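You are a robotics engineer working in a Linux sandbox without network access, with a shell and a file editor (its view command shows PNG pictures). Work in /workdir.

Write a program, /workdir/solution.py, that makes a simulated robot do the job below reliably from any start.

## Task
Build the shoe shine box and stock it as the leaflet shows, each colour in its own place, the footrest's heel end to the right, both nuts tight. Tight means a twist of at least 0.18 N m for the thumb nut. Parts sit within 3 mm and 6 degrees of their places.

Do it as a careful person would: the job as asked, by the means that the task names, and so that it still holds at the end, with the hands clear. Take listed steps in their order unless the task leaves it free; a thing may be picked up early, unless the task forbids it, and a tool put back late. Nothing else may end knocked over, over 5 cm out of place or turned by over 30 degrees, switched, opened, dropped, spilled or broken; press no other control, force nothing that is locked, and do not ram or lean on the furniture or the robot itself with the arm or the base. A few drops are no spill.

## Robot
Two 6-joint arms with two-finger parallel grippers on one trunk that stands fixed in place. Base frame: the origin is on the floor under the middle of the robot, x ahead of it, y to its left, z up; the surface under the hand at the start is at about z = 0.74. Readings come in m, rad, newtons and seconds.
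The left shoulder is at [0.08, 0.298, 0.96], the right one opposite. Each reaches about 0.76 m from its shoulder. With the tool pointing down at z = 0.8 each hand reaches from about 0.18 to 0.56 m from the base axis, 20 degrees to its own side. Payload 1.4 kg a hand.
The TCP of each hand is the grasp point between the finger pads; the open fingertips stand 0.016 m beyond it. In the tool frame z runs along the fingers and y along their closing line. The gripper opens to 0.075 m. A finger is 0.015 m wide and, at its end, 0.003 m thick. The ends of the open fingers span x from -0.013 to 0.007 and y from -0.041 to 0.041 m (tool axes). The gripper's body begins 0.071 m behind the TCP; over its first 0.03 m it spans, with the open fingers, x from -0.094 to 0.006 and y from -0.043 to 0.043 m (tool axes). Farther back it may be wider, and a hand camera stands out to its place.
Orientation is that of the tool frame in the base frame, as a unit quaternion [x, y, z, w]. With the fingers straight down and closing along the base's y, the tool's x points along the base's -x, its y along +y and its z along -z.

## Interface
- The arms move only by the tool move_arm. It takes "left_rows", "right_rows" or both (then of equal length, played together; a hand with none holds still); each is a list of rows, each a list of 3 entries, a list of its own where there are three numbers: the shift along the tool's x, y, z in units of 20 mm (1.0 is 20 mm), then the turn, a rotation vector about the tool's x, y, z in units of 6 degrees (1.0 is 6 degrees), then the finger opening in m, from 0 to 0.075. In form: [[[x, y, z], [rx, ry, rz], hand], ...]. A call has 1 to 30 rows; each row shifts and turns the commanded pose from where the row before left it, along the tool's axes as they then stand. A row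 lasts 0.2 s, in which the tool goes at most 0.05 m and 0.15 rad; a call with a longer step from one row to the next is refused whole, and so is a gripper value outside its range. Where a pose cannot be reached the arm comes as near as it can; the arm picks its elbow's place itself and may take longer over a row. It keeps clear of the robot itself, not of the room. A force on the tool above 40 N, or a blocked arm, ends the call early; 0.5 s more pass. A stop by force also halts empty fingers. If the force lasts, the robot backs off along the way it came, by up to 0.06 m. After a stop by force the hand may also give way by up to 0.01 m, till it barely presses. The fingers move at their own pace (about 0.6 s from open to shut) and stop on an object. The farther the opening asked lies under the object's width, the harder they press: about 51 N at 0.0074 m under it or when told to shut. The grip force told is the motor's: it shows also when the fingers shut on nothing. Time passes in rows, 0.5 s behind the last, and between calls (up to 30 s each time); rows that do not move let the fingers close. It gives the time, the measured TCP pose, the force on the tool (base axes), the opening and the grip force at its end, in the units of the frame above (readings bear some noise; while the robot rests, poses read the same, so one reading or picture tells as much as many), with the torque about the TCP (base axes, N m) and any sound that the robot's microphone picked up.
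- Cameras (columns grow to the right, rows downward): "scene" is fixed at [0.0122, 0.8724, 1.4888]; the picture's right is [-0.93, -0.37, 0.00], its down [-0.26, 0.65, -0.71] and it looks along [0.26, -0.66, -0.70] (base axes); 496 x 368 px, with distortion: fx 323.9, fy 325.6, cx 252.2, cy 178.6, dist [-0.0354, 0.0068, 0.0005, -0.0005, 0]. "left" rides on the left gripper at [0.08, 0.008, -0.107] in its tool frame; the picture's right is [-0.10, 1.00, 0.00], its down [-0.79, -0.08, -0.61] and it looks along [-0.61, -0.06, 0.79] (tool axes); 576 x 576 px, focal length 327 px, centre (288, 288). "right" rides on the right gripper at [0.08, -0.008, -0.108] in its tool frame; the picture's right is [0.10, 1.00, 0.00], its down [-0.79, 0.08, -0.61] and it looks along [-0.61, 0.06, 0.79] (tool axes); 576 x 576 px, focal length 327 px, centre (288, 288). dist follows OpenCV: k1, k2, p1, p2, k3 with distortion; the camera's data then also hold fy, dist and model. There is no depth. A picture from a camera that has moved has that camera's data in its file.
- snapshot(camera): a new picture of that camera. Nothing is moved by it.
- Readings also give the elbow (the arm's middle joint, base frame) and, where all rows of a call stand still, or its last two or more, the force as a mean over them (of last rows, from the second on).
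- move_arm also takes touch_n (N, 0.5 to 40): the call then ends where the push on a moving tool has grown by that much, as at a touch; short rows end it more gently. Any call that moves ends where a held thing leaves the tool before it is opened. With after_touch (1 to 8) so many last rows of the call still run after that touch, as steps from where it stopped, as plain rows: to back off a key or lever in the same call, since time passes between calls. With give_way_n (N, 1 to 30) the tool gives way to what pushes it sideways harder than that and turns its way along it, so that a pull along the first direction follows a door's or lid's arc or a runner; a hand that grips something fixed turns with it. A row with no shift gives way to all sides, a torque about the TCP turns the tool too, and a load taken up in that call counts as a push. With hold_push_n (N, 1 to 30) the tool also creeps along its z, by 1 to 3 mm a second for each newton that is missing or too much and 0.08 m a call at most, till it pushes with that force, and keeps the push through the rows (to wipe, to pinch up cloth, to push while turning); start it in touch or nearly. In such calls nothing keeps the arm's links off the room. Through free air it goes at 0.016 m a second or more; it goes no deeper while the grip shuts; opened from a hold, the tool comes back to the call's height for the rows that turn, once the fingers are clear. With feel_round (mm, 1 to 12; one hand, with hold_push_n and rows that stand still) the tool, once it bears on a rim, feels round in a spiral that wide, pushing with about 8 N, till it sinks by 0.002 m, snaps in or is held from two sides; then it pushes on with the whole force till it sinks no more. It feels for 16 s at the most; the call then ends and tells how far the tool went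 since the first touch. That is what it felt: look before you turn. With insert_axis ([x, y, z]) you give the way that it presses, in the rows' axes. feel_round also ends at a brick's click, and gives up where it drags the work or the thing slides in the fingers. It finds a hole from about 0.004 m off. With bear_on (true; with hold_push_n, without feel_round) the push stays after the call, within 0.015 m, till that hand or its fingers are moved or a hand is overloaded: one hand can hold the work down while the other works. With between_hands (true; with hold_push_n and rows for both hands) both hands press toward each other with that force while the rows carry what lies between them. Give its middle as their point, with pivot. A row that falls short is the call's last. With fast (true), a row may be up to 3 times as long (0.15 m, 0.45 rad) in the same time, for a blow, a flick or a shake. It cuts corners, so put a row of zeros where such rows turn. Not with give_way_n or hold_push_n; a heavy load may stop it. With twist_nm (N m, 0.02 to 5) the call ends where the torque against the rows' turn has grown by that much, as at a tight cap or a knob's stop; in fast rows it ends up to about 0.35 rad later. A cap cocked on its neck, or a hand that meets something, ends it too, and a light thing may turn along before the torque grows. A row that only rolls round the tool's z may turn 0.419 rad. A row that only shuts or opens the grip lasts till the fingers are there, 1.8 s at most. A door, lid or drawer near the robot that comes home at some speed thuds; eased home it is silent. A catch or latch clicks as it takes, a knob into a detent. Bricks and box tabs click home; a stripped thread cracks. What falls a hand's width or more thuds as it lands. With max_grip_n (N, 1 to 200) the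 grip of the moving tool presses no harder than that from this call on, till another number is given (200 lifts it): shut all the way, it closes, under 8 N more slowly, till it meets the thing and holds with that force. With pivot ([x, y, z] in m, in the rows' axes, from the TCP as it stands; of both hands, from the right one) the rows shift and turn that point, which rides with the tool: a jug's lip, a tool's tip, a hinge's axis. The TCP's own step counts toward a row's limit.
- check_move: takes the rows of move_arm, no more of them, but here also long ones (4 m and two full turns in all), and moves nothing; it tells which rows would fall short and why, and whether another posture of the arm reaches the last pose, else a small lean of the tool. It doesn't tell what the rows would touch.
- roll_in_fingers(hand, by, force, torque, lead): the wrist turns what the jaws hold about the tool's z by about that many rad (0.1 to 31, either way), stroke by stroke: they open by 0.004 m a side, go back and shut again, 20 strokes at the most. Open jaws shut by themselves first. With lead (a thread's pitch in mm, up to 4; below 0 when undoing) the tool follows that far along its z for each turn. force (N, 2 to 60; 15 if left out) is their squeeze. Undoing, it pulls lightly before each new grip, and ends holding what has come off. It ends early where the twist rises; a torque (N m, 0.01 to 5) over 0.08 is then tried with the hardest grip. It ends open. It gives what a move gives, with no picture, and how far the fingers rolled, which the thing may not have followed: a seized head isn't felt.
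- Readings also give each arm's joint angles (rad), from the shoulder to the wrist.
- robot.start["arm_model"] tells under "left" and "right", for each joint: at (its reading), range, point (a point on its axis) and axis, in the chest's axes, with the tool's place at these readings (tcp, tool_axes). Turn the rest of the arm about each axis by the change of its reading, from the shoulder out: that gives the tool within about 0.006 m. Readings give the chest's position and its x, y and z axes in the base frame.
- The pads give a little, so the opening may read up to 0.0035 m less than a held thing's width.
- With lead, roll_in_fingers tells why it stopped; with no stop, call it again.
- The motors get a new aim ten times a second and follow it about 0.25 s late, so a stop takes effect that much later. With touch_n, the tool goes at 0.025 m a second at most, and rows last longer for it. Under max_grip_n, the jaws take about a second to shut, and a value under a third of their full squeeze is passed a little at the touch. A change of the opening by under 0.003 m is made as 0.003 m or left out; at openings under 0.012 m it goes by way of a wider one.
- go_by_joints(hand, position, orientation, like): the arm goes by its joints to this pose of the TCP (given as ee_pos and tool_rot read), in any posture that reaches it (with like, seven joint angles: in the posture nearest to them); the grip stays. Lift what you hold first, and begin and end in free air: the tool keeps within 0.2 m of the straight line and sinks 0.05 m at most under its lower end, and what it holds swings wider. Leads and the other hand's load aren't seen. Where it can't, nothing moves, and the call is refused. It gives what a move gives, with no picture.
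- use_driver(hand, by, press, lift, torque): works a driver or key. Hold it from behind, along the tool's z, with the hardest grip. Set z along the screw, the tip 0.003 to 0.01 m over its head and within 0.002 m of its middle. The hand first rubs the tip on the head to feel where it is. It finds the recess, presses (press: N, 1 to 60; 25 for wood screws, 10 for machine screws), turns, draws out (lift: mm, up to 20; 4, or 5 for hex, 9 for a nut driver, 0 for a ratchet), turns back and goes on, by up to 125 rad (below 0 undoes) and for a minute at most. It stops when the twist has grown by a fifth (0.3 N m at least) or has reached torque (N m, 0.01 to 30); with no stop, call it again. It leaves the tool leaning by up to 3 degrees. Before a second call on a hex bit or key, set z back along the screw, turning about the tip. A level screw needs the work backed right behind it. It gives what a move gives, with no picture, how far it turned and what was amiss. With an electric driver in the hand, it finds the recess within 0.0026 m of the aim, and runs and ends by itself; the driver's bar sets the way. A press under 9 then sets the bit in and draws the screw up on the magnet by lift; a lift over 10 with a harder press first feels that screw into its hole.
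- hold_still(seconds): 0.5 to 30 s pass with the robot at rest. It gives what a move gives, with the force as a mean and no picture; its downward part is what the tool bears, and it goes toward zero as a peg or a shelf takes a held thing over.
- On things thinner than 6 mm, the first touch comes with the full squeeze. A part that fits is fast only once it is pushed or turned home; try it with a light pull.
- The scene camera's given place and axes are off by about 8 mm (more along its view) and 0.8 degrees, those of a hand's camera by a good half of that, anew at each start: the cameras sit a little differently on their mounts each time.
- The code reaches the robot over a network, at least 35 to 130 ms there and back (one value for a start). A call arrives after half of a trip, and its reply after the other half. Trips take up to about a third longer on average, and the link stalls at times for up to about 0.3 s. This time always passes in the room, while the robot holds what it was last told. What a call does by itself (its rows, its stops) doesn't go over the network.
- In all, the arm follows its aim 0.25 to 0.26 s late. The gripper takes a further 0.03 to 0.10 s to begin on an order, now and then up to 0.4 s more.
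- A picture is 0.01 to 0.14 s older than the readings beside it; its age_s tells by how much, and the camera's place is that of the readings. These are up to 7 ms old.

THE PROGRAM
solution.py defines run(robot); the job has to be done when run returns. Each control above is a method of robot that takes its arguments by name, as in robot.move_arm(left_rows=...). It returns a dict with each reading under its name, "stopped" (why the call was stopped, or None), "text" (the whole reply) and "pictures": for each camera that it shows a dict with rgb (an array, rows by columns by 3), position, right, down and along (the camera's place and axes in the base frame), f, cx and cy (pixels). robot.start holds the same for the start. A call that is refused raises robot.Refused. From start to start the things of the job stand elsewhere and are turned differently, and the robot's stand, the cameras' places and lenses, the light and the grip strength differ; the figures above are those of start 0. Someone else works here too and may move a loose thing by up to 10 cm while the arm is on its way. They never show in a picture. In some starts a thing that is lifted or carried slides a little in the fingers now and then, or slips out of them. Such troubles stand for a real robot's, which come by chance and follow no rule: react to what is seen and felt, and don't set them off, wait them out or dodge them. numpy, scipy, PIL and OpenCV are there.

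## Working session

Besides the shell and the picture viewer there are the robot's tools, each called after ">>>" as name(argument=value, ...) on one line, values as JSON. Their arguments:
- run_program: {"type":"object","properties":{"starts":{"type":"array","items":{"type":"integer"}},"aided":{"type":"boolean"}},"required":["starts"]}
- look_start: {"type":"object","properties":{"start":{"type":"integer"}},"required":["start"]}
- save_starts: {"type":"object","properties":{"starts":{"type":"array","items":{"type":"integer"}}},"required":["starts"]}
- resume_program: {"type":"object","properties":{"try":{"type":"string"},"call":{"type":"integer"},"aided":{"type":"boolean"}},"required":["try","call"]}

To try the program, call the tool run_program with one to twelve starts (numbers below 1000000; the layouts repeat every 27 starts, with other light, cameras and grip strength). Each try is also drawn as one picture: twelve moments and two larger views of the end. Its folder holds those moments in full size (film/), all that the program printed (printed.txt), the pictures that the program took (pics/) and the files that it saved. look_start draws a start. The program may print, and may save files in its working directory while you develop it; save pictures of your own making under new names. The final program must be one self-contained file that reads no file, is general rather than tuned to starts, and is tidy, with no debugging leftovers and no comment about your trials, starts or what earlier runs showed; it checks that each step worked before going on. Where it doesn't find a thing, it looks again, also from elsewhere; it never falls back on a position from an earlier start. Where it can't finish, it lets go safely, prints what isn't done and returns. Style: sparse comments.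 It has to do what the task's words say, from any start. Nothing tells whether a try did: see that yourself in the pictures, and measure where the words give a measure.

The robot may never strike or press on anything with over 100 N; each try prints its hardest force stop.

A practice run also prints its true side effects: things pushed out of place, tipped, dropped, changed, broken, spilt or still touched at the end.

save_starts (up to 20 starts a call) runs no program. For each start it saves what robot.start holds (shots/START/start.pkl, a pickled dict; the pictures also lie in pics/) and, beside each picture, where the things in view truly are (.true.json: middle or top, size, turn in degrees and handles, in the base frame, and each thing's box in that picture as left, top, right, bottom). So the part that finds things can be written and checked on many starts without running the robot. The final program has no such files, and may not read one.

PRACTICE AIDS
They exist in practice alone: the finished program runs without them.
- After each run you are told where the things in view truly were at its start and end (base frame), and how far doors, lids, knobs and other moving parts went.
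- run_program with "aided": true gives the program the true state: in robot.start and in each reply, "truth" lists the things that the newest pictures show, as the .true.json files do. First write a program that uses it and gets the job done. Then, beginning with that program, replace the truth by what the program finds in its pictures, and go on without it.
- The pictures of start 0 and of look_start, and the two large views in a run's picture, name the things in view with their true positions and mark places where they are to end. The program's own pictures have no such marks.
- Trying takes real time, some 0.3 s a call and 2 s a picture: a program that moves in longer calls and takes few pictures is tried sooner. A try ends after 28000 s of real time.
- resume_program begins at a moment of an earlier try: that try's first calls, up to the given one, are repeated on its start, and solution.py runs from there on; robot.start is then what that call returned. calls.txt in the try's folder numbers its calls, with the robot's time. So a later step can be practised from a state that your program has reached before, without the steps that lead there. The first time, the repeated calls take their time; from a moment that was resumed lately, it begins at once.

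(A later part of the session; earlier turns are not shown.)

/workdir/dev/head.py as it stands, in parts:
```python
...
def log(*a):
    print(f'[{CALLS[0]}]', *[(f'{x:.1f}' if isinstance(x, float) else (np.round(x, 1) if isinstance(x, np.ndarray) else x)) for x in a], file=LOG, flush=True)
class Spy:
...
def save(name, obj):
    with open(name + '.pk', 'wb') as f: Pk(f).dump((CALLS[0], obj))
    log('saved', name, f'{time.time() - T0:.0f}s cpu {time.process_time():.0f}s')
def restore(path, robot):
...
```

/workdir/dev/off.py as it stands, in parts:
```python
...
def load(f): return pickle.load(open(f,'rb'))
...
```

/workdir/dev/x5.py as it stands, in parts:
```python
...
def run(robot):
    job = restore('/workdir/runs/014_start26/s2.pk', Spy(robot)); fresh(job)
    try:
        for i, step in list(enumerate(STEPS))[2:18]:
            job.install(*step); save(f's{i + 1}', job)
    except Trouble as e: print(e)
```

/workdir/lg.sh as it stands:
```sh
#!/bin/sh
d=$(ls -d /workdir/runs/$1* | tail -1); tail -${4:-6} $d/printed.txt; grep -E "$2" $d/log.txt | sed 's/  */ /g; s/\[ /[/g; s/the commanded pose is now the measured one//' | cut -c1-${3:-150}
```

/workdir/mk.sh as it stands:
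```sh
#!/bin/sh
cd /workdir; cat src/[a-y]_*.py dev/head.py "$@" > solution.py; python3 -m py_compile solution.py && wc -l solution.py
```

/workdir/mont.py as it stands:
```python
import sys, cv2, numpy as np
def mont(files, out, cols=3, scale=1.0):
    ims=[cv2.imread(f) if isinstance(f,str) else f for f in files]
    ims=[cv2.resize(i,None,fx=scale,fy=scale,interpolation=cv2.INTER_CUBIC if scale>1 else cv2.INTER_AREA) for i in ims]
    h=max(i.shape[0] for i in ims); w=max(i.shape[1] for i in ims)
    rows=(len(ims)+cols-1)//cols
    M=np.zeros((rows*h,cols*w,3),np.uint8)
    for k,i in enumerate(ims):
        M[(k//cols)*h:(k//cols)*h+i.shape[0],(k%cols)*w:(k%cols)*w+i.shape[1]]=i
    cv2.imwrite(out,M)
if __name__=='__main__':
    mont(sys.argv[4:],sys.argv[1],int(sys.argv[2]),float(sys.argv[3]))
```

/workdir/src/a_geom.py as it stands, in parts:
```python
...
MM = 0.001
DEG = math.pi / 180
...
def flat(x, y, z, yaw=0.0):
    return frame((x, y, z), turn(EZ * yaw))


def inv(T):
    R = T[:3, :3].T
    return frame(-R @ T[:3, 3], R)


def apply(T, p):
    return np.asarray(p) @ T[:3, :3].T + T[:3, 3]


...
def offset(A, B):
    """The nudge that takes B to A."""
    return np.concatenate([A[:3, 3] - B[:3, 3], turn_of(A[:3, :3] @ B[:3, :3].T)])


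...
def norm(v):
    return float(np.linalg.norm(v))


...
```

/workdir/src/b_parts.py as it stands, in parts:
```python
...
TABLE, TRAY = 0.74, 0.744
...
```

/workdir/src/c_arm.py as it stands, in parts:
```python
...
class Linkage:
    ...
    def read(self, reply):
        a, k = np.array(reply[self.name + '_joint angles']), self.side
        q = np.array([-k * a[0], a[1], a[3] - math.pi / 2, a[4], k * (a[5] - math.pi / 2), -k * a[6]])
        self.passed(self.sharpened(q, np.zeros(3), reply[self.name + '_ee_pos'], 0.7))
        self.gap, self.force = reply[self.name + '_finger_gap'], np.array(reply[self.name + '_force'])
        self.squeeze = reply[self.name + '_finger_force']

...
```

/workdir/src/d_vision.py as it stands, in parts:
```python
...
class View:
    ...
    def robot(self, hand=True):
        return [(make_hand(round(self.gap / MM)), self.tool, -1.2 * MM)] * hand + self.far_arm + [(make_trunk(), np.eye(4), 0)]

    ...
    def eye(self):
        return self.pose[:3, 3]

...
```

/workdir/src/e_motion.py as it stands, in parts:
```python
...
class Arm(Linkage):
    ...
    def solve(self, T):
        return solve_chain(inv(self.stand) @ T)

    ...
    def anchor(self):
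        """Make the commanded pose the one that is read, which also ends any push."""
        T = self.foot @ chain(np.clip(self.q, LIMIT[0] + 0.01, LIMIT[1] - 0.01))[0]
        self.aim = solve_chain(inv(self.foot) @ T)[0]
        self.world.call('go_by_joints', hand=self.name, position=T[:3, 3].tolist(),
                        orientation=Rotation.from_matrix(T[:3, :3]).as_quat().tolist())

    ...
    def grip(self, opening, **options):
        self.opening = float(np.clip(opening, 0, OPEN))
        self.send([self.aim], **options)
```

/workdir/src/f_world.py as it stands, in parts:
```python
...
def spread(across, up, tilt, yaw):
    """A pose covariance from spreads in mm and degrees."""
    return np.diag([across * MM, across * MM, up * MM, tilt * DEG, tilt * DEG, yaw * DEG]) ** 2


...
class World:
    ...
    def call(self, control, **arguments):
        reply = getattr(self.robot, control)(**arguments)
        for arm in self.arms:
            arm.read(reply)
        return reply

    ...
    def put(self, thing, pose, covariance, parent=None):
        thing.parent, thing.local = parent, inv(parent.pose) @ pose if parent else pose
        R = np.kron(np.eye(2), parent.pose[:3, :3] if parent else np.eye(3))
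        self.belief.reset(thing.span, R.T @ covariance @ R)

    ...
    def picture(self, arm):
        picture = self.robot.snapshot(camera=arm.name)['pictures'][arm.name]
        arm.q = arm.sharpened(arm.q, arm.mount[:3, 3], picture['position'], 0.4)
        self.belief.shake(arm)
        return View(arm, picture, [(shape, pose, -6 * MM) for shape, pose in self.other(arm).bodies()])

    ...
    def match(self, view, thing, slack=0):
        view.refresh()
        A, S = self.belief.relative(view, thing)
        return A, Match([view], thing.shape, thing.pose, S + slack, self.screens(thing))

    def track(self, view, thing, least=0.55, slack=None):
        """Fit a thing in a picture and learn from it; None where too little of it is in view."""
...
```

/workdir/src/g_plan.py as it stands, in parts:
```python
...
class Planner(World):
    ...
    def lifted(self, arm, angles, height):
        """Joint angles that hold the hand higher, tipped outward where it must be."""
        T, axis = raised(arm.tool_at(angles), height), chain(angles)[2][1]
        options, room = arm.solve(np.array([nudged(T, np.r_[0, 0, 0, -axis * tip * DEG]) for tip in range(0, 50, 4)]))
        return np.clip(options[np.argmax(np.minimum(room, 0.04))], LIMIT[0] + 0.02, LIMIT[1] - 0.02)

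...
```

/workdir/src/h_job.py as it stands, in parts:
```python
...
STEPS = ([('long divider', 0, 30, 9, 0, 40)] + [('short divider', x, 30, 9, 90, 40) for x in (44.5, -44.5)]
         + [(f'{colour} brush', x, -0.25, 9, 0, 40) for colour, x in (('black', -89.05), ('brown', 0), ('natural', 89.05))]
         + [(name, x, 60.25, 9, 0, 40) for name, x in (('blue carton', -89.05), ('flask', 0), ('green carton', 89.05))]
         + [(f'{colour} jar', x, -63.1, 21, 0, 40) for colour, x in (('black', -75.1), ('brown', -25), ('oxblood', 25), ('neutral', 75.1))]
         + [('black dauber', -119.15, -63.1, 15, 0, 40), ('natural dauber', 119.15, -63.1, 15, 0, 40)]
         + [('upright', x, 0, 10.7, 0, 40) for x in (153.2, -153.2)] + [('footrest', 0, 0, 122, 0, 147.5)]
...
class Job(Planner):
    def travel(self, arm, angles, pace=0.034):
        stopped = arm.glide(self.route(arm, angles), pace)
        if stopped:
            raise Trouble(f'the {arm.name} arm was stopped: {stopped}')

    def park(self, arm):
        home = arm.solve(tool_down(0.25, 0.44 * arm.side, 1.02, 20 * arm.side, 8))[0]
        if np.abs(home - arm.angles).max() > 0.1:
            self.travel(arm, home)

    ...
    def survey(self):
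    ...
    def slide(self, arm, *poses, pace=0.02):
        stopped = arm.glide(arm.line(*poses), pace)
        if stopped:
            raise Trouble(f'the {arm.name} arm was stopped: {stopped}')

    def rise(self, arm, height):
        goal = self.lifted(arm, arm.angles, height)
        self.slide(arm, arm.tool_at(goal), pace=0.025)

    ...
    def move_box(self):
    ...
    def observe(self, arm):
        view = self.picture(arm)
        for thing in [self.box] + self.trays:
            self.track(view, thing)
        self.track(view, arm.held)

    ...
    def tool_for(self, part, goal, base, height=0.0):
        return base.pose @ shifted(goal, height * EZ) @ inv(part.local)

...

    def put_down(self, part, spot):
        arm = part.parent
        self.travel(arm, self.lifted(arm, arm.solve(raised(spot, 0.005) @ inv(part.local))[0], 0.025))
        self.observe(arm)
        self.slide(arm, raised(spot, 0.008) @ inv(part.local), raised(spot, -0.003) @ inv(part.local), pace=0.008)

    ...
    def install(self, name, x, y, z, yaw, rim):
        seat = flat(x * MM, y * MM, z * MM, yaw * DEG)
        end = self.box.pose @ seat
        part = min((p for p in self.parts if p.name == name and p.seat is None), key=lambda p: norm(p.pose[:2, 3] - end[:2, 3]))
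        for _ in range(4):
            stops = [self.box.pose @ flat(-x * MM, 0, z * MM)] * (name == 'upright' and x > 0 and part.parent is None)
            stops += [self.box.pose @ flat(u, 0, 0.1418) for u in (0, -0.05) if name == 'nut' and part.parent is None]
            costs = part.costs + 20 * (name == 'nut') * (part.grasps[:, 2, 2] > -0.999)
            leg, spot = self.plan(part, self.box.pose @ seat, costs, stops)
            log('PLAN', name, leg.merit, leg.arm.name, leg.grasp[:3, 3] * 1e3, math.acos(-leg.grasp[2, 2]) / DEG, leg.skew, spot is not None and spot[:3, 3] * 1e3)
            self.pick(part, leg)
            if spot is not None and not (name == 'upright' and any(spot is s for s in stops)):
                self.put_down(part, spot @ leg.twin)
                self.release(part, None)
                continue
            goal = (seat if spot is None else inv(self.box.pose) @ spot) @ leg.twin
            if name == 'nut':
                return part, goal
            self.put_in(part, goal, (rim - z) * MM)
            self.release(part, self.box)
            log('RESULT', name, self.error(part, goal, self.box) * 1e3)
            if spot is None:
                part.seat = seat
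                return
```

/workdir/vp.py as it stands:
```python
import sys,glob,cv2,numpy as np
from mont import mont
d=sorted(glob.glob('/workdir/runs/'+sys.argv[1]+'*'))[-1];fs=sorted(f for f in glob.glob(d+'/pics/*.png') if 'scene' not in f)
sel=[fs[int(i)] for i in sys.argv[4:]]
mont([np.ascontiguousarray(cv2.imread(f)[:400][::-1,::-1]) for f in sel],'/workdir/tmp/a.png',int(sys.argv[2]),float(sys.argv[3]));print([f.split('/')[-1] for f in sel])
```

```bash
cd /workdir; ./lg.sh 015 "PLAN|low|tried|felt|down|seen|said|in hand|RESULT|gripped" 230 | head -70; ls runs/015_start26/pics | head -80 | tr '\n' ' '
```

```text
the short divider does not go in
[99] PLAN short divider 1.8 left [12.1 0. 31.5] 21.0 (5, 0) False
[103] gripped 4.1 55.2 [-1.2 0.7 -1.4 5.5 4.1 3.7]
[105] in hand [-0.6 0.5 -2.6 24.7 6.6 -7.3]
[109] low [-0.3 0.2 35.8 -2.2 -0.4 0.7]
[110] tried [-0.1 1.9 30.2 8.6 -4.3 1.8] [2.9 -4. 3. ]
[112] said move_arm the left tool went since the first touch: [0.0003, -0.0005, -0.0035]
[113] felt [2.5 5.4 25.2 106.4 -61.7 20.4] [-0.6 1.7 3.5]
[114] down [2.1 5.9 27. 39.5 -6. 1.6] [-2.1 -0.2 10.9]
[115] seen [1.4 6.8 28.9 37.6 -6. 4.2]
[120] low [0.8 0.2 35.7 -2.2 -1.9 0.5]
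[121] tried [0.5 -1.1 28.8 2.9 2.3 -2.5] [-1.4 1.3 2.7]
[123] said move_arm the left tool went since the first touch: [-0.0004, 0.0, -0.0008]
[124] felt [-0. -1.5 28.6 8.8 17.8 -11.5] [2.2 -1.1 0.1]
[125] seen [0. -1.7 29.5 9.8 15.9 -10.3]
[130] low [1.1 -1.1 35.6 -1.8 0.7 -0.2]
[132] low [-0.3 0.4 35.6 -0.3 -0.8 1.4]
[133] tried [-0.3 2.7 30.7 12.5 5.1 3.1] [-2.5 2.1 1.2]
[135] said move_arm the left tool went since the first touch: [0.0002, -0.0005, -0.0023]
[136] felt [3.8 4.7 26.6 122.4 -47.2 6.4] [-2.2 1.8 2.6]
[137] down [2.7 6.3 27.7 42. -4.7 0.3] [-6.4 5. 8.4]
[138] seen [2.8 7. 29.6 46.9 -3. -3. ]
[143] low [-0.4 -1. 31.7 -9.7 -2.3 1.2]
[144] tried [-0. -1.8 27.7 -7.8 -2.3 -1.9] [-0.9 0.1 2.2]
[146] said move_arm the left tool went since the first touch: [0.0003, -0.0003, -0.0001]
[147] felt [0.1 -0.7 27.9 -14.4 -11.9 -6.4] [1. -1.6 2.4]
[148] seen [0.1 -1. 28.8 -12.2 -12.4 -6.6]
[153] low [-0.5 0.7 35.9 -1.3 -3.2 3.4]
[154] tried [-0.5 0.5 30.8 4. 3.3 2.2] [0.5 -1.2 2.2]
[156] said move_arm the left tool went since the first touch: [0.0, 0.0002, -0.002]
[157] felt [0.8 -1. 28.7 7. -0.7 4. ] [0.3 -0.2 2.6]
[158] seen [0.5 -1.1 27.9 9.9 0.6 0. ]
[163] low [0.2 -1.9 31.2 -9.4 2.1 0.5]
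[165] low [-1. -1.3 33.9 -6.8 2.2 -1.4]
[167] low [-0.2 -0.4 36.5 -3.1 -0.8 4.4]
[168] tried [-0.6 -0.1 28.2 -0.8 -0.4 -1.1] [4.3 -2.9 4. ]
[170] said move_arm the left tool went since the first touch: [0.0002, -0.0001, -0.0001]
[171] felt [-0.5 -0.5 28.3 -3. 6.2 -9.1] [2.8 -2.3 2.6]
[172] seen [0.1 -1.4 28.3 -8.3 5.1 -9.1]
[177] low [-0.2 0. 32.2 -5.6 5.2 -0.2]
[178] tried [0.8 1.2 29.7 8. -6.9 1.6] [-3. 3.2 0.6]
[180] said move_arm the left tool went since the first touch: [0.0005, -0.0004, -0.0025]
[181] felt [3.8 4.3 27.3 91.2 -37.6 4.2] [0.2 -0.9 2.4]
[182] seen [2.7 4.4 27.2 102.3 -34.8 5.7]
[187] low [0.2 0.3 34.2 -1.1 1.9 -0.4]
[188] tried [0.1 -0.3 30. 2.9 -1.9 2. ] [-1. 0.6 3.2]
[190] said move_arm the left tool went since the first touch: [0.0002, -0.0001, -0.0028]
[191] felt [4.2 2.5 26.3 113.5 -67.9 21.5] [1. -0.7 1. ]
[192] down [1.7 4.2 27.2 29.9 -7.5 -1.6] [-4.3 5.1 8. ]
[193] seen [1.5 5. 29.5 43.3 -8.1 -3.6]
124_left.json 124_left.png 127_left.json 127_left.png 131_left.json 131_left.png 133_left.json 133_left.png 136_left.json 136_left.png 143_left.json 143_left.png 146_left.json 146_left.png 148_left.json 148_left.png 154_left.json 154_left.png 157_left.json 157_left.png 159_left.json 159_left.png 161_left.json 161_left.png 168_left.json 168_left.png 171_left.json 171_left.png 173_left.json 173_left.png 179_left.json 179_left.png 182_left.json 182_left.png 184_left.json 184_left.png 190_left.json 190_left.png 193_left.json 193_left.png 195_left.json 195_left.png 197_left.json 197_left.png 199_left.json 199_left.png 205_left.json 205_left.png 208_left.json 208_left.png 210_left.json 210_left.png 216_left.json 216_left.png 219_left.json 219_left.png 221_left.json 221_left.png 228_left.json 228_left.png 
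```

```bash
cd /workdir; python3 vp.py 015 3 1.0 1 2 3 4 6 7
```

```text
['127_left.png', '131_left.png', '133_left.png', '136_left.png', '146_left.png', '148_left.png']
```

View /workdir/tmp/a.png

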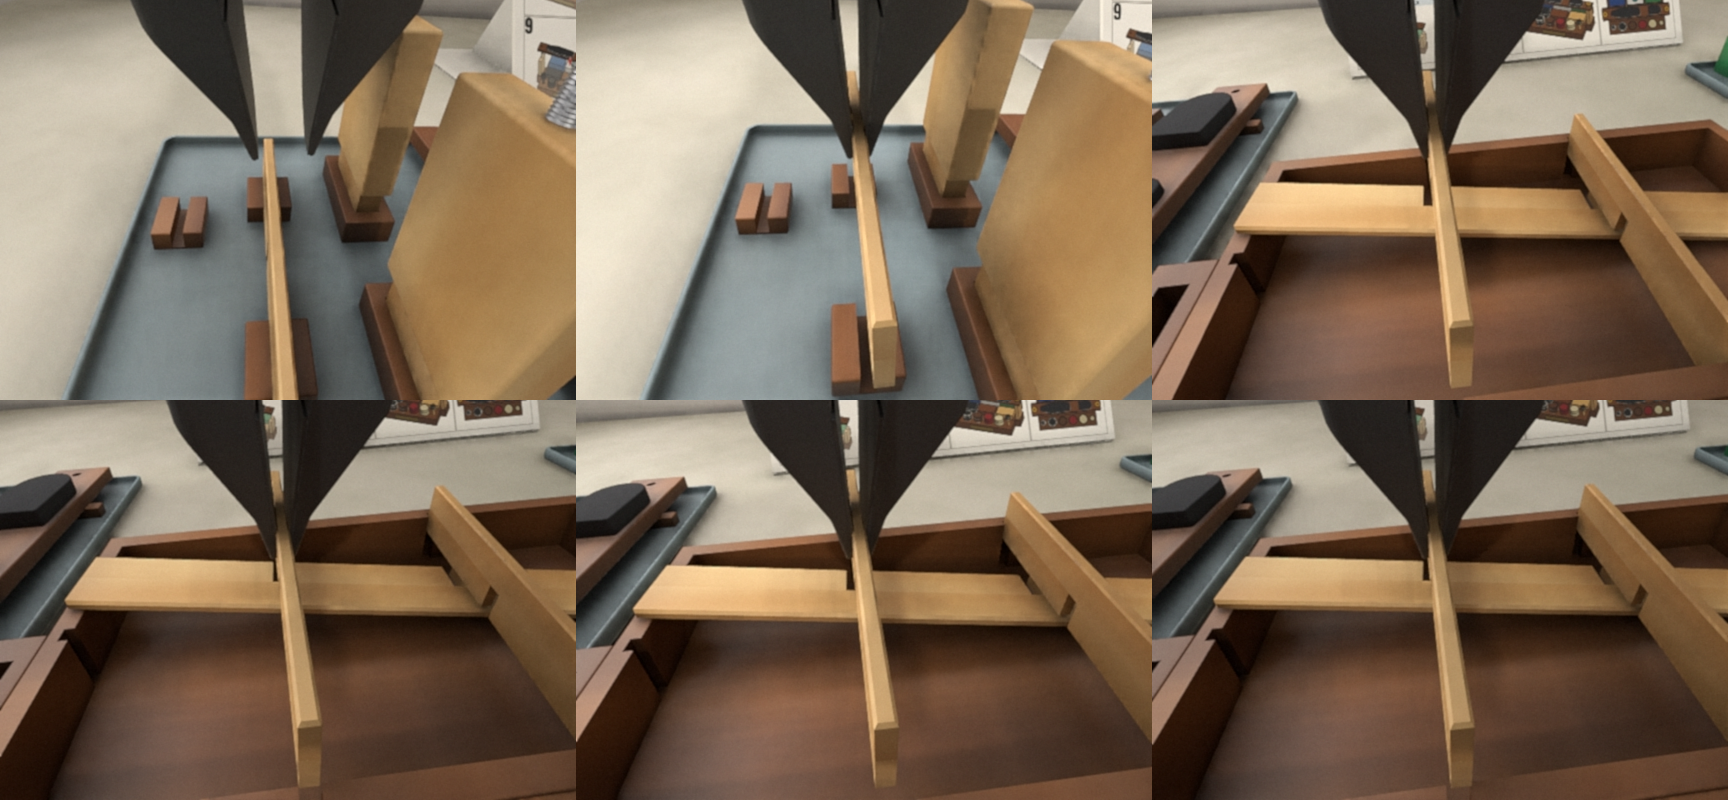

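```bash
cd /workdir; ls runs/014_start26/ runs/014_start26/pics runs/015_start26 | tr '\n' ' '; ./lg.sh 014 "PLAN|low|tried|felt|down|seen|said|in hand|RESULT|gripped|saved" 200 | head -50; sed -n '60,125p' runs/015_start26/calls.txt | cut -c1-110
```

```text
           ~~~~~~~~~~~~^^
Refused: row 16 steps farther than a row can; nothing moved
[63] PLAN long divider 1.9 left [-71. 0. 25.9] 7.0 (0, 0) False
[67] gripped 4.4 55.1 [-1.8 -0.7 -0.5 -2.1 3.7 -0.1]
[69] in hand [-1.9 0. -2.1 2.7 -15.4 -4.2]
[73] low [0.9 1.6 40.3 4.3 0.5 1.7]
[75] low [1.3 -0.7 39.3 -3.4 -2.9 -2.8]
[76] tried [-0.1 -1.4 20. -5.6 -1.8 -0.1] [-1.9 2.2 -0.8]
[77] down [0.7 0.1 2.6 8.6 4.4 -0.9] [3.4 -5.3 3.8]
[78] seen [-0.1 0.4 1.9 4.1 7.8 -1.2]
[82] RESULT long divider [-2.2 0.1 0.7 -7.1 5.7 -0.1]
[82] saved s1 54s cpu 3s
[82] PLAN short divider 1.6 left [-31.8 0. 31.1] 28.0 (0, 0) False
[86] gripped 4.1 54.7 [-0.5 -0.4 -1.4 0.7 3.6 -1.5]
[88] in hand [-1. 0.1 -0.1 -2.4 -3.7 -13.9]
[92] low [1.2 0.4 35.6 -0.2 -3.4 2.7]
[93] tried [-0.3 0.4 24.3 2.6 1.5 2. ] [-1.5 2.2 -0.1]
[94] down [-1.3 0.9 0.2 3.8 -0.5 3.2] [-1.2 1.7 -0.6]
[95] seen [-0.4 0.7 0.6 4.4 -0.8 0.7]
[99] RESULT short divider [0.4 0.6 -1.3 14.7 -25.1 -7.7]
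[99] saved s2 92s cpu 5s
[99] PLAN short divider 1.8 left [12.1 0. 31.5] 21.0 (5, 0) False
[103] gripped 4.1 54.8 [-1.1 1.1 -0.3 8.9 4.1 3.4]
[105] in hand [-3.2 -0.1 -3.7 4. -6.7 -2.4]
60 174.7 s go_by_joints
61 175.7 s move_arm
62 177.9 s move_arm
63 178.1 s snapshot
64 182.4 s move_arm
65 182.5 s snapshot
66 184.8 s move_arm
67 185.8 s move_arm
68 187.8 s move_arm
69 188.0 s snapshot
70 194.2 s move_arm
71 194.3 s snapshot
72 196.3 s move_arm
73 196.4 s snapshot
74 198.1 s move_arm
75 198.2 s snapshot
76 201.0 s move_arm
77 203.2 s move_arm
78 203.3 s snapshot
79 204.3 s go_by_joints
80 205.3 s move_arm
81 207.3 s move_arm
82 207.5 s snapshot
83 212.6 s move_arm
84 212.7 s snapshot
85 214.9 s move_arm
86 215.9 s move_arm
87 217.9 s move_arm
88 218.0 s snapshot
89 223.6 s move_arm
90 223.7 s snapshot
91 225.8 s move_arm
92 225.9 s snapshot
93 228.4 s move_arm
94 230.8 s move_arm
95 230.9 s snapshot
96 231.9 s go_by_joints
97 233.0 s move_arm
98 235.0 s move_arm
99 235.1 s snapshot
100 240.8 s move_arm
101 240.9 s snapshot
102 243.2 s move_arm
103 244.2 s move_arm
104 246.3 s move_arm
105 246.4 s snapshot
106 251.8 s move_arm
107 251.9 s snapshot
108 254.0 s move_arm
109 254.1 s snapshot
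110 256.7 s move_arm
111 257.6 s go_by_joints
112 275.9 s move_arm
113 276.8 s go_by_joints
114 279.4 s move_arm
115 279.5 s snapshot
116 280.7 s go_by_joints
117 282.5 s move_arm
118 282.6 s snapshot
119 284.7 s move_arm
120 284.8 s snapshot
121 287.4 s move_arm
122 288.2 s go_by_joints
123 306.1 s move_arm
124 306.9 s go_by_joints
125 307.0 s snapshot
```

```bash
cd /workdir; python3 vp.py 014 3 0.8 6 11 12
```

```text
['100_left.png', '116_left.png', '119_left.png']
```

View /workdir/tmp/a.png

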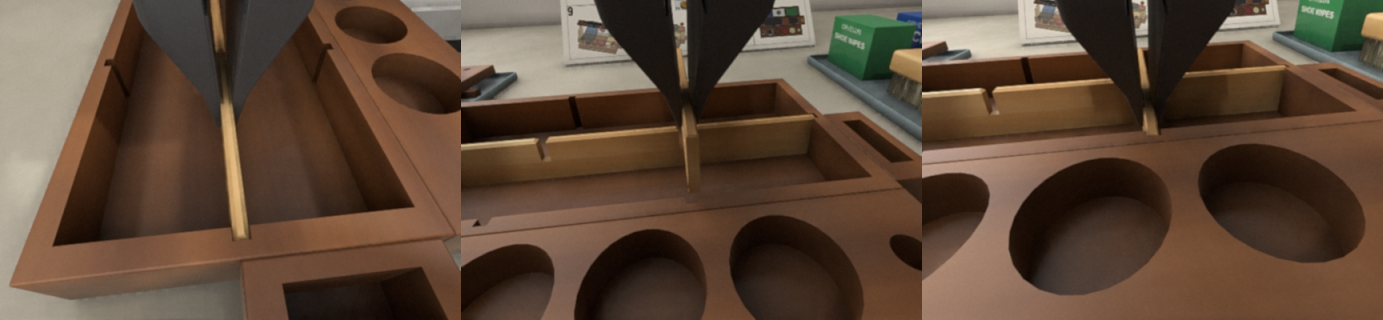

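```bash
cd /workdir; python3 - <<'E'
import json,glob
f=sorted(glob.glob('shots/0/pics/*scene*.true.json'))[0]
d=json.load(open(f))
print(type(d))
for t in (d if isinstance(d,list) else d[list(d)[0]])[:16]: print({k:v for k,v in t.items() if k!='box'})
E
cat dev/x3.py
```

```text
<class 'dict'>
def run(robot):
    job = Job(Spy(robot))
    try:
        views = job.survey()
        log('missing', [p.name for p in job.parts if p.local is None])
        save('survey', (job, views, {}))
        job.move_box()
        save('box', job)
    except Trouble as e: print(e)Traceback (most recent call last):
  File "<stdin>", line 5, in <module>
TypeError: 'float' object is not subscriptable
```

```bash
cd /workdir; python3 - <<'E'
import json,glob
f=sorted(glob.glob('shots/0/pics/*scene*.true.json'))[0]
d=json.load(open(f))
for k,v in d.items():
    if isinstance(v,list) and v and isinstance(v[0],dict):
        for t in v: print({k:v for k,v in t.items() if k!='box'})
    else: print(k,str(v)[:300])
E
```

```text
time_s 0.0
{'name': 'shine box', 'centre': [0.364, 0.207, 0.76], 'size': [0.332, 0.194, 0.04], 'yaw': -73.0, 'tilt': 0, 'foot_top_z': [0.74, 0.78]}
{'name': 'long divider', 'centre': [0.256, 0.623, 0.761], 'size': [0.269, 0.005, 0.031], 'yaw': -164.0, 'tilt': 0, 'foot_top_z': [0.746, 0.777]}
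{'name': 'short divider', 'centre': [0.196, 0.559, 0.761], 'size': [0.005, 0.123, 0.031], 'yaw': -74.0, 'tilt': 0, 'foot_top_z': [0.746, 0.777]}
{'name': 'upright', 'centre': [0.311, 0.54, 0.814], 'size': [0.016, 0.05, 0.137], 'yaw': -74.0, 'tilt': 0, 'foot_top_z': [0.746, 0.883]}
{'name': 'short divider', 'centre': [0.34, 0.6, 0.761], 'size': [0.005, 0.123, 0.031], 'yaw': -74.0, 'tilt': 0, 'foot_top_z': [0.746, 0.777]}
{'name': 'upright', 'centre': [0.392, 0.563, 0.814], 'size': [0.016, 0.05, 0.137], 'yaw': -74.0, 'tilt': 0, 'foot_top_z': [0.746, 0.883]}
{'name': 'footrest', 'centre': [0.303, 0.454, 0.767], 'size': [0.336, 0.05, 0.026], 'yaw': 16.0, 'tilt': 0, 'foot_top_z': [0.754, 0.78]}
{'name': 'cream jar', 'centre': [0.354, -0.172, 0.767], 'size': [0.04, 0.04, 0.046], 'yaw': -118.0, 'tilt': 0, 'foot_top_z': [0.744, 0.79]}
{'name': 'cream jar', 'centre': [0.296, -0.029, 0.767], 'size': [0.04, 0.04, 0.046], 'yaw': 8.0, 'tilt': 0, 'foot_top_z': [0.744, 0.79]}
{'name': 'cream jar', 'centre': [0.368, -0.241, 0.767], 'size': [0.04, 0.04, 0.046], 'yaw': -68.0, 'tilt': 0, 'foot_top_z': [0.744, 0.79]}
{'name': 'cream jar', 'centre': [0.316, -0.082, 0.767], 'size': [0.04, 0.04, 0.046], 'yaw': -162.0, 'tilt': 0, 'foot_top_z': [0.744, 0.79]}
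{'name': 'dauber', 'centre': [0.291, -0.201, 0.785], 'size': [0.024, 0.024, 0.078], 'yaw': 102.0, 'tilt': 0, 'foot_top_z': [0.746, 0.824]}
{'name': 'dauber', 'centre': [0.271, -0.103, 0.785], 'size': [0.024, 0.024, 0.078], 'yaw': 102.0, 'tilt': 0, 'foot_top_z': [0.746, 0.824]}
{'name': 'shine brush', 'centre': [0.473, -0.117, 0.768], 'size': [0.078, 0.048, 0.048], 'yaw': 40.0, 'tilt': 0, 'foot_top_z': [0.744, 0.792]}
{'name': 'shine brush', 'centre': [0.452, -0.206, 0.768], 'size': [0.078, 0.048, 0.048], 'yaw': 12.0, 'tilt': 0, 'foot_top_z': [0.744, 0.792]}
{'name': 'shine brush', 'centre': [0.4, -0.023, 0.768], 'size': [0.078, 0.048, 0.048], 'yaw': 2.0, 'tilt': 0, 'foot_top_z': [0.744, 0.792]}
```

```bash
cd /workdir; python3 - <<'E'
import re
s=open('src/h_job.py').read()
s=s.replace("""            if name == 'nut':
                return part, goal
""","""            if name == 'nut':
                self.screw_on(part, goal, (rim - z) * MM)
                part.seat = seat
                return
""")
s=s.replace("""    def put_down(self""","""    def screw_on(self, nut, goal, depth):
        arm, box = nut.parent, self.box
        error, tool = (lambda: self.error(nut, goal, box)), (lambda height: self.tool_for(nut, goal, box, height))
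        self.travel(arm, self.lifted(arm, arm.solve(tool(depth + 0.005))[0], 0.02))
        self.observe(arm)
        for _ in range(3):
            self.slide(arm, tool(depth + 0.005))
            self.observe(arm)
            log('low', error() * 1e3, arm.q)
            if norm(error()[:2]) < 0.001:
                break
        self.slide(arm, tool(depth - 0.006), pace=0.005)
        self.observe(arm)
        log('tried', error() * 1e3, arm.force)
        arm.anchor()
        self.put(nut, nut.pose, spread(1.5, 1.5, 1.5, 0), box)
        arm.held = None
        for k in range(8):
            reply = self.call('roll_in_fingers', hand=arm.name, by=6 if k == 0 else 25, force=15, torque=0.25, lead=1)
            view = self.picture(arm)
            self.track(view, box)
            self.track(view, nut, slack=spread(2, 4, 3, 0))
            log('rolled', error() * 1e3, arm.gap * 1e3, arm.q, offset(inv(arm.pose) @ nut.pose, np.eye(4))[:3] * 1e3, reply['clock'], {k: v for k, v in reply.items() if not re.match('left|right|text|truth|chest|pict', k)})
            if reply['stopped']:
                break
        arm.anchor()
        arm.grip(0.04)
        self.rise(arm, 0.04)

    def put_down(self""")
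open('src/h_job.py','w').write(s)
E
cat > dev/x6.py <<'E'
def truth_of(job, part):
    tr = job.robot.truth or []
    box = [t for t in tr if t['name'] == 'shine box']
    if not box: return None
    B = flat(*box[0]['centre'][:2], TABLE, box[0]['yaw'] * DEG)
    me = apply(part.pose, part.shape.middle)
    t = min(tr, key=lambda t: norm(me - t['centre']))
    return t['name'], apply(inv(B), t['centre']) * 1e3, (np.array(t['foot_top_z']) - TABLE) * 1e3, t['yaw'] - box[0]['yaw'], t['tilt']
def run(robot):
    job = Job(Spy(robot))
    views = job.survey()
    log('missing', [p.name for p in job.parts if p.local is None])
    job.move_box(); save('box', job)
    bad = []
    for i in ORDER:
        try:
            job.install(*STEPS[i]); save(f's{i + 1}', job)
        except Exception as e:
            log('FAIL', STEPS[i][0], repr(e)); bad.append(STEPS[i][0])
            for arm in job.arms:
                arm.anchor()
                if arm.held:
                    job.put(arm.held, arm.held.pose, spread(3, 3, 3, 3)); arm.held = None
                    arm.grip(arm.gap + 0.01)
                try: job.rise(arm, 0.05)
                except Trouble: pass
    for arm in job.arms: job.park(arm)
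    print('failed', bad, f'{time.time() - T0:.0f}s')
E
echo "ORDER = range(20)" > tmp/o.py; ./mk.sh dev/x6.py tmp/o.py
```

```text
2000 solution.py
```

>>> run_program(starts=[26,14])

```text
start 26: the program ran to its end; ended at 1066 s after 590 calls; force stops 0; side effects: sb post1 on the floor; sb laces broken; sb wipes broken; picture: runs/016_start26/film.png
truly, at the start (base frame, m): shine box middle [0.47, -0.138, 0.76], turned 80.0 degrees; long divider middle [0.536, 0.306, 0.761], turned 175.0 degrees; short divider middle [0.458, 0.267, 0.761], turned -95.0 degrees; upright middle [0.559, 0.209, 0.814], turned -95.0 degrees; short divider middle [0.608, 0.255, 0.761], turned -95.0 degrees; upright middle [0.643, 0.202, 0.814], turned -95.0 degrees; footrest middle [0.523, 0.132, 0.767], turned -5.0 degrees; cream jar middle [0.384, -0.492, 0.767], turned -136.0 degrees; cream jar middle [0.398, -0.353, 0.767], turned -111.0 degrees; cream jar middle [0.376, -0.562, 0.767], turned -86.0 degrees; cream jar middle [0.391, -0.423, 0.767], turned -61.0 degrees; dauber middle [0.315, -0.5, 0.785], turned 84.0 degrees; dauber middle [0.326, -0.401, 0.785], turned 84.0 degrees; shine brush middle [0.476, -0.467, 0.768], turned -6.0 degrees; shine brush middle [0.467, -0.554, 0.768], turned -6.0 degrees; shine brush middle [0.485, -0.379, 0.768], turned -6.0 degrees
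truly, at the end (base frame, m): shine box middle [0.43, -0.094, 0.76], turned -95.0 degrees; long divider middle [0.459, -0.097, 0.765], turned 85.0 degrees; short divider middle [0.456, -0.141, 0.765], turned -95.0 degrees; upright middle [0.326, -0.139, 0.008], turned 29.0 degrees; short divider middle [0.463, -0.053, 0.765], turned -95.0 degrees; upright middle [0.442, 0.057, 0.82], turned -95.0 degrees; footrest middle [0.432, -0.094, 0.841], turned -94.0 degrees; cream jar middle [0.374, -0.014, 0.785], turned -136.0 degrees; cream jar middle [0.334, -0.291, 0.763], turned 143.0 degrees; cream jar middle [0.366, -0.114, 0.785], turned -86.0 degrees; cream jar middle [0.36, -0.163, 0.785], turned 29.0 degrees; dauber middle [0.378, 0.03, 0.791], turned 175.0 degrees; dauber middle [0.357, -0.208, 0.791], turned -156.0 degrees; shine brush middle [0.436, -0.006, 0.773], turned 86.0 degrees; shine brush middle [0.42, -0.182, 0.773], turned 85.0 degrees; lace box middle [0.586, -0.479, 0.776], turned -6.0 degrees
failed ['blue carton', 'green carton', 'brown jar', 'upright', 'nut'] 1575s

start 14: the program ran to its end; ended at 949 s after 521 calls; force stops 0; side effects: none; picture: runs/016_start14/film.png
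truly, at the start (base frame, m): shine box middle [0.595, -0.071, 0.76], turned -96.0 degrees; long divider middle [0.55, 0.397, 0.761], turned -176.0 degrees; short divider middle [0.478, 0.348, 0.761], turned -86.0 degrees; upright middle [0.586, 0.304, 0.814], turned -86.0 degrees; short divider middle [0.628, 0.357, 0.761], turned -86.0 degrees; upright middle [0.671, 0.31, 0.814], turned -86.0 degrees; footrest middle [0.547, 0.21, 0.767], turned 2.0 degrees; cream jar middle [0.444, -0.425, 0.767], turned -133.0 degrees; cream jar middle [0.452, -0.285, 0.767], turned -108.0 degrees; cream jar middle [0.44, -0.495, 0.767], turned -83.0 degrees; cream jar middle [0.448, -0.355, 0.767], turned -58.0 degrees; dauber middle [0.376, -0.436, 0.785], turned 87.0 degrees; dauber middle [0.382, -0.336, 0.785], turned 87.0 degrees; shine brush middle [0.535, -0.395, 0.768], turned -3.0 degrees; shine brush middle [0.53, -0.483, 0.768], turned -3.0 degrees; shine brush middle [0.54, -0.307, 0.768], turned -3.0 degrees
truly, at the end (base frame, m): shine box middle [0.459, -0.02, 0.76], turned -89.0 degrees; long divider middle [0.485, -0.024, 0.767], turned 88.0 degrees; short divider middle [0.49, -0.06, 0.79], turned -89.0 degrees; upright middle [0.462, -0.173, 0.819], turned -89.0 degrees; short divider middle [0.628, 0.357, 0.761], turned -86.0 degrees; upright middle [0.456, 0.133, 0.819], turned -88.0 degrees; footrest middle [0.459, -0.021, 0.875], turned -89.0 degrees; cream jar middle [0.396, 0.005, 0.785], turned -167.0 degrees; cream jar middle [0.396, -0.045, 0.785], turned -143.0 degrees; cream jar middle [0.399, -0.096, 0.785], turned -118.0 degrees; dauber middle [0.399, -0.14, 0.791], turned 118.0 degrees; shine brush middle [0.535, -0.395, 0.768], turned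 -3.0 degrees; shine brush middle [0.53, -0.483, 0.768], turned -3.0 degrees; shine brush middle [0.54, -0.307, 0.768], turned -3.0 degrees; lace box middle [0.644, -0.401, 0.776], turned -3.0 degrees; wipes box middle [0.801, -0.361, 0.772], turned -159.0 degrees
failed ['long divider', 'short divider', 'black brush', 'brown brush', 'natural brush', 'blue carton', 'flask', 'green carton', 'nut', 'nut'] 1377s
```

```bash
cd /workdir; ./lg.sh 016_start26 "PLAN|FAIL|low|tried|felt|down|seen|said m|said r|in hand|RESULT|gripped|rolled|missing" 125 1 | sed 's/said move_arm the \(left\|right\) tool went since the first touch//' | head -150
```

```text
failed ['blue carton', 'green carton', 'brown jar', 'upright', 'nut'] 1575s
[39] missing []
[44] gripped 69.0 54.6 [-0.6 -0.9 2. -2.4 -1. -3.7]
[58] gripped 8.8 54.6 [-1.3 0.5 3.1 3.4 0.5 1.1]
[65] PLAN long divider 1.8 left [-71.9 0. 25.8] 14.0 (0, 0) False
[69] gripped 4.1 55.4 [-1.3 -0.7 0.1 -2.5 6.4 1.2]
[71] in hand [-0.5 -0.1 -1.5 5.2 -53. -1.5]
[75] low [-0.1 -0.6 33.2 -1.2 2.2 0.4]
[76] tried [-0.1 -0.7 23.2 0.4 1.2 -0.8] [-3.6 2.9 -1.4]
[77] down [1.1 -1.1 1.2 -5.6 -8.7 0.2] [-3.3 2. 0.4]
[78] seen [0.8 -0. 2.1 -9.9 -7.9 4.1]
[82] RESULT long divider [-0.2 -0.4 2.6 -23.2 -3.4 4.1]
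[82] PLAN short divider 1.4 left [-31.8 0. 31.1] 28.0 (0, 0) False
[86] gripped 4.1 55.1 [-0.2 -0.5 -1.5 0.8 4.6 -5.7]
[88] in hand [-1.4 -0. -2. 2.1 18.1 -11.4]
[92] low [-1.4 -2.6 30.9 -8. 8. -4.2]
[94] low [-0. -1.8 37.8 -2.7 -0.1 2. ]
[96] low [0.2 -0.8 38. 1.8 -1.3 -1.2]
[97] tried [0.1 -0. 30.8 1.3 -0.4 -0.2] [-2.2 2. -0.6]
[99] : [0.0012, -0.0004, -0.0289] | stopped in row 3 (left hand): it sa
[100] felt [-0.1 2. 3.1 36.4 12.8 7.1] [0. -1.6 2.1]
[101] down [-0.5 2.2 2.9 20. 8.6 3.5] [-3.6 2.7 3.5]
[102] seen [-0.3 1.9 3.1 20.7 9.1 3.9]
[106] RESULT short divider [0.7 1.7 1. 20.5 -40.8 -0.4]
[106] PLAN short divider 1.7 left [12.1 0. 31.5] 21.0 (5, 0) False
[110] gripped 4.1 55.2 [-0.1 -0.2 -1.1 2.4 3. 2.2]
[112] in hand [2.9 -0.2 -1. 4. 51.1 2.1]
[116] low [-1.1 0.4 34.1 -3.5 3.8 2.9]
[117] tried [-1.1 -0.2 20.9 -0.7 1.4 -0.3] [3.9 -3.1 0. ]
[118] down [-0.5 0.5 -0.8 -0.9 1. 1. ] [3.1 -3. -1.1]
[119] seen [0.2 0.2 -0.3 -15.7 2.1 0.2]
[123] RESULT short divider [1. -0.2 -3.1 -5.9 -27.7 0.1]
[123] PLAN black brush 1.9 right [-1. 0. 50.4] 7.0 (0, 0) False
[128] gripped 47.3 55.3 [1. -1.1 0.3 0.1 -6.2 -2. ]
[130] in hand [1.2 -0.2 0.8 -3. 16.6 6.3]
[134] low [1.6 0.6 34.1 -3.5 1.6 -2.2]
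[136] low [2.1 1. 36.9 -2.7 -0.4 -3. ]
[138] low [0.9 1.9 37.2 0.7 4. -2.9]
[139] tried [0.9 -0.3 19.3 -3.8 -7.8 -2. ] [1. 1.3 -1.7]
[140] down [0.5 0. -0.6 -3. -3.8 -0.3] [2.8 0.7 2.8]
[141] seen [-0.6 -0.7 -0.2 -6. -1.7 7.2]
[145] RESULT black brush [0.3 -0.8 0.4 -3.8 -11.7 6.3]
[145] PLAN brown brush 1.9 right [-1. 0. 50.4] 7.0 (0, 0) False
[149] gripped 47.3 55.3 [-1. 1.3 -0. 4.4 0.9 3.6]
[151] in hand [-0.8 0.1 2. 6. -9.7 0. ]
[155] low [3.8 0.9 35.2 -0.8 -3.9 -10.7]
[157] low [-2.1 -3.9 35.2 -5.9 -1.3 7.5]
[159] low [1. -0. 36.1 1. -4.1 -0.9]
[160] tried [1.6 -0.8 23.2 -6. -4.1 -1.4] [-2.1 -0.5 -1.3]
[161] down [-0.7 -1.5 -0.8 -1.7 -0.9 2.5] [-1. -1.1 2.9]
[162] seen [-0.4 -0.9 -0.4 -0.6 -1.7 1. ]
[166] RESULT brown brush [0.1 -0.9 -0.2 -5.3 -4.8 -0.4]
[166] PLAN natural brush 2.0 right [0. 0. 50.5] 0.0 (0, 0) False
[170] gripped 47.3 55.8 [-1.3 -0.3 0.3 -0.9 -1.2 -0.6]
[172] in hand [-0.7 -0.1 0.3 -1.1 0.9 -1.4]
[176] low [1.5 -3.6 33.7 -12.1 -3.2 0.7]
[178] low [-0.7 -1. 36.2 -3.6 1.5 1.2]
[179] tried [0.1 -1.7 21.2 -6.5 -0.3 -0.7] [0. -0.8 -0.9]
[180] down [0.5 -0.4 -0.4 -1.5 2.9 -2.5] [0.5 0.3 -0.2]
[181] seen [-0. -0.7 -0.3 -1.6 3.9 -0.2]
[185] RESULT natural brush [-0.3 -0.6 -0.6 0.1 25.7 -4.8]
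[185] PLAN blue carton 1.8 right [-14.9 0. 55.5] 21.0 (0, 0) False
[189] said move_arm heard: crack
[189] gripped 33.0 44.1 [0.7 -0.7 3.6 -3.1 -5.4 -2.7]
[189] FAIL blue carton Trouble('the blue carton was missed')
[193] PLAN flask 1.8 right [-15.8 0. 55.1] 28.0 (0, 0) False
[198] gripped 47.6 54.9 [1. -0.6 2.1 -5.2 0.3 -1.2]
[200] in hand [1.7 -0.1 3.7 -3.4 13.5 2.1]
[204] low [3.6 -2.6 30.9 -12.1 -12.4 -3. ]
[206] low [2. -1.3 32.7 -6.8 -10.6 -1.1]
[208] low [2. -1.8 32.6 -9.3 -9.7 -0.8]
[209] tried [2.2 -3.8 16. -13.8 -9.4 -0.3] [2.5 1.1 -1.8]
[210] down [0.7 -2. -0.2 -10.9 -5.5 -4.7] [0.1 0.2 1.8]
[211] seen [0.7 -1.9 0. -9.9 -8.2 -4.4]
[215] RESULT flask [0.5 -1.8 -0.5 -0.3 -5.8 -5.7]
[215] PLAN green carton 1.9 right [2.9 -0. 55.5] 21.0 (0, 0) False
[219] said move_arm heard: crack
[219] gripped 40.1 49.5 [1.4 -0.5 5.2 -4.4 -9.3 0.4]
[219] FAIL green carton Trouble('the green carton was missed')
[223] PLAN black jar 2.2 right [0. 0. 47.] 0.0 (0, 0) False
[228] gripped 39.1 55.3 [2.6 -0.2 2.4 -1.1 -11.8 -1.5]
[230] in hand [2.5 0.1 3. -0.2 26.8 0.1]
[234] low [1.3 1.3 26.9 2.9 -0.3 0. ]
[236] low [-0.8 1. 26.8 3.6 4.1 -0. ]
[237] tried [-0.4 0.1 12.6 0. 0.5 -0. ] [-2.2 -0.2 -1.5]
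[238] down [-1.9 0.6 0.3 3.1 3.4 -0. ] [3.3 1.9 2.6]
[239] seen [-0.8 0.3 0.9 -15.7 -2.9 0. ]
[243] RESULT black jar [-0.5 -0.7 1. -39.2 -15.2 0. ]
[243] PLAN brown jar 2.2 right [0. 0. 47.] 0.0 (0, 0) False
[247] gripped 38.8 54.8 [1.1 0.3 -0.6 4.3 -1.2 2.8]
[249] in hand [1.2 0. -0.6 -0.3 -3.7 0. ]
[250] said move_arm stopped in row 7 (right hand): the held thing left the tool; 
[251] FAIL brown jar Trouble('the right arm was stopped: stopped in row 7 (right hand): the held thing left the tool; ')
[256] PLAN oxblood jar 2.2 right [0. 0. 47.] 0.0 (0, 0) False
[261] gripped 38.8 54.9 [1.8 0. 2.3 4.9 -5.5 0.9]
[263] in hand [2.3 -0. 2.5 -2.9 -1.7 -0. ]
[267] low [-0.1 0.8 23.7 0.1 0.5 -0. ]
[268] tried [-0.2 -0.1 12.2 -0.2 0.5 0. ] [-0.6 -0.3 -1.4]
[269] down [-0.7 0.8 0.9 3.6 2.9 -0. ] [-1. 0.2 1.5]
[270] seen [-0.4 1.1 0.9 -3.4 -0. 0. ]
[274] RESULT oxblood jar [-0. 1. 0.2 -14. -17. 0. ]
[274] PLAN neutral jar 2.2 right [0. 0. 47.] 0.0 (0, 0) False
[278] gripped 39.1 54.9 [0.6 -0.4 0.5 0.6 -0.9 2.8]
[280] in hand [1. 0.1 0.8 -4.3 4.8 0.1]
[284] low [-1.5 -0.3 24.7 -2.9 0.4 0. ]
[286] low [-1.7 0.9 26.3 3.9 3.7 -0. ]
[288] low [0.7 -1.1 24.3 -3.8 -3.4 0. ]
[289] tried [0.1 -1.1 10.7 -5.9 1.9 0. ] [-0.2 -0.3 -1.1]
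[290] down [-0.6 -0.4 0.5 -2.1 1.5 0. ] [0.5 0.7 2.5]
[291] seen [-0.5 -0.5 0.9 -0.1 -4.7 0. ]
[295] RESULT neutral jar [-0. -0.3 0.7 4.8 -24.1 0. ]
[295] PLAN black dauber 2.2 right [0. 0. 72.5] 0.0 (0, 0) False
[299] gripped 22.4 55.2 [-0.8 0.1 -0.9 2.2 -1.5 0.2]
[301] in hand [-1.2 -0.1 -0.2 -0.8 -5.3 -0. ]
[305] low [0.3 1.7 31.8 3.7 3. -0. ]
[307] low [-1.3 1.4 31.7 2.2 3.2 -0. ]
[309] low [-0.9 0.6 30.4 0.9 3.1 -0. ]
[310] tried [-1.1 1.4 23.5 8.4 3.8 -0. ] [1.3 2.2 2.4]
[312] : [0.0006, 0.0001, 0.0]
[313] felt [-0.8 3.6 23.5 24.3 8.4 -0. ] [-0.2 -0.2 2.3]
[314] seen [-1.1 3.4 23.6 25.9 5.7 -0. ]
[319] low [0.6 -0. 32.5 -0.4 0.8 0. ]
[320] tried [0.2 0.7 22.3 2.3 0.2 -0. ] [-2. -1.7 1.2]
[322] : [0.0003, 0.0001, 0.0]
[323] felt [-0.5 0.8 -4.3 7.2 6.8 -0. ] [-0.9 -1. 1.9]
[324] seen [-0.9 0.7 -3.8 10.6 4.9 -0. ]
[328] RESULT black dauber [-1.6 0.3 -4.7 3.3 4.8 -0. ]
[328] PLAN natural dauber 2.1 right [1.9 0.5 72.3] 14.0 (0, 0) False
[332] gripped 22.4 55.2 [-1.2 0. -1.1 0.8 1.9 -2.1]
[334] in hand [1.3 -0.2 -0.7 19.6 -18.8 8.1]
[338] low [-0.2 1.2 30.7 -2.8 2.8 0. ]
[339] tried [0.1 0.2 16.4 -1.9 1.1 0. ] [0.2 0.2 -0.2]
[340] down [1.2 0.1 -2.7 -0.4 -0.5 0. ] [-1.5 -0.2 1.1]
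[341] seen [0.7 0.6 -2.5 0. 0.8 -0. ]
[345] RESULT natural dauber [1.7 -0.2 -1.6 -13.7 -16.5 0. ]
[345] PLAN upright 2.1 left [0. 1.9 103.8] 14.0 (0, 0) [442.9 62.1 750.7]
[351] gripped 15.3 55.2 [-0.7 0.5 -2.9 0.4 6.4 1.6]
[353] in hand [0.5 -0.1 -4.5 3.1 -6.6 -1.2]
[357] low [-0.8 -0. 35.8 -1. 1.6 -1.4]
[358] tried [-1.4 -1. 28.9 -1.8 1.5 0.9] [2.4 -1.3 3.4]
[360] : [0.0035, -0.0021, -0.024] | stopped in row 3 (left hand): it sa
[361] felt [-1.3 1.1 4.8 -20.2 5.7 0.2] [-0.9 0.5 0. ]
[362] down [0. 0.2 -0.7 3.7 1.3 1.6] [0. 0.7 2.4]
[363] seen [-0.4 0.9 0.1 6.2 4.1 1.6]
[367] RESULT upright [-0.6 1.6 -1.4 5.9 -1.1 4.5]
[367] PLAN upright 1.9 right [0. 2.9 103.5] 21.0 (-5, 0) False
[372] gripped 15.6 55.4 [-1.2 -2.6 -0. -14.2 4.7 9.8]
[374] in hand [-0.9 0.1 0. 18.4 -21.9 7.8]
[378] low [-3.5 46.7 77.9 159.9 15.4 -0.7]
[380] low [-5.7 46.7 77.7 160.6 17.2 5.4]
```

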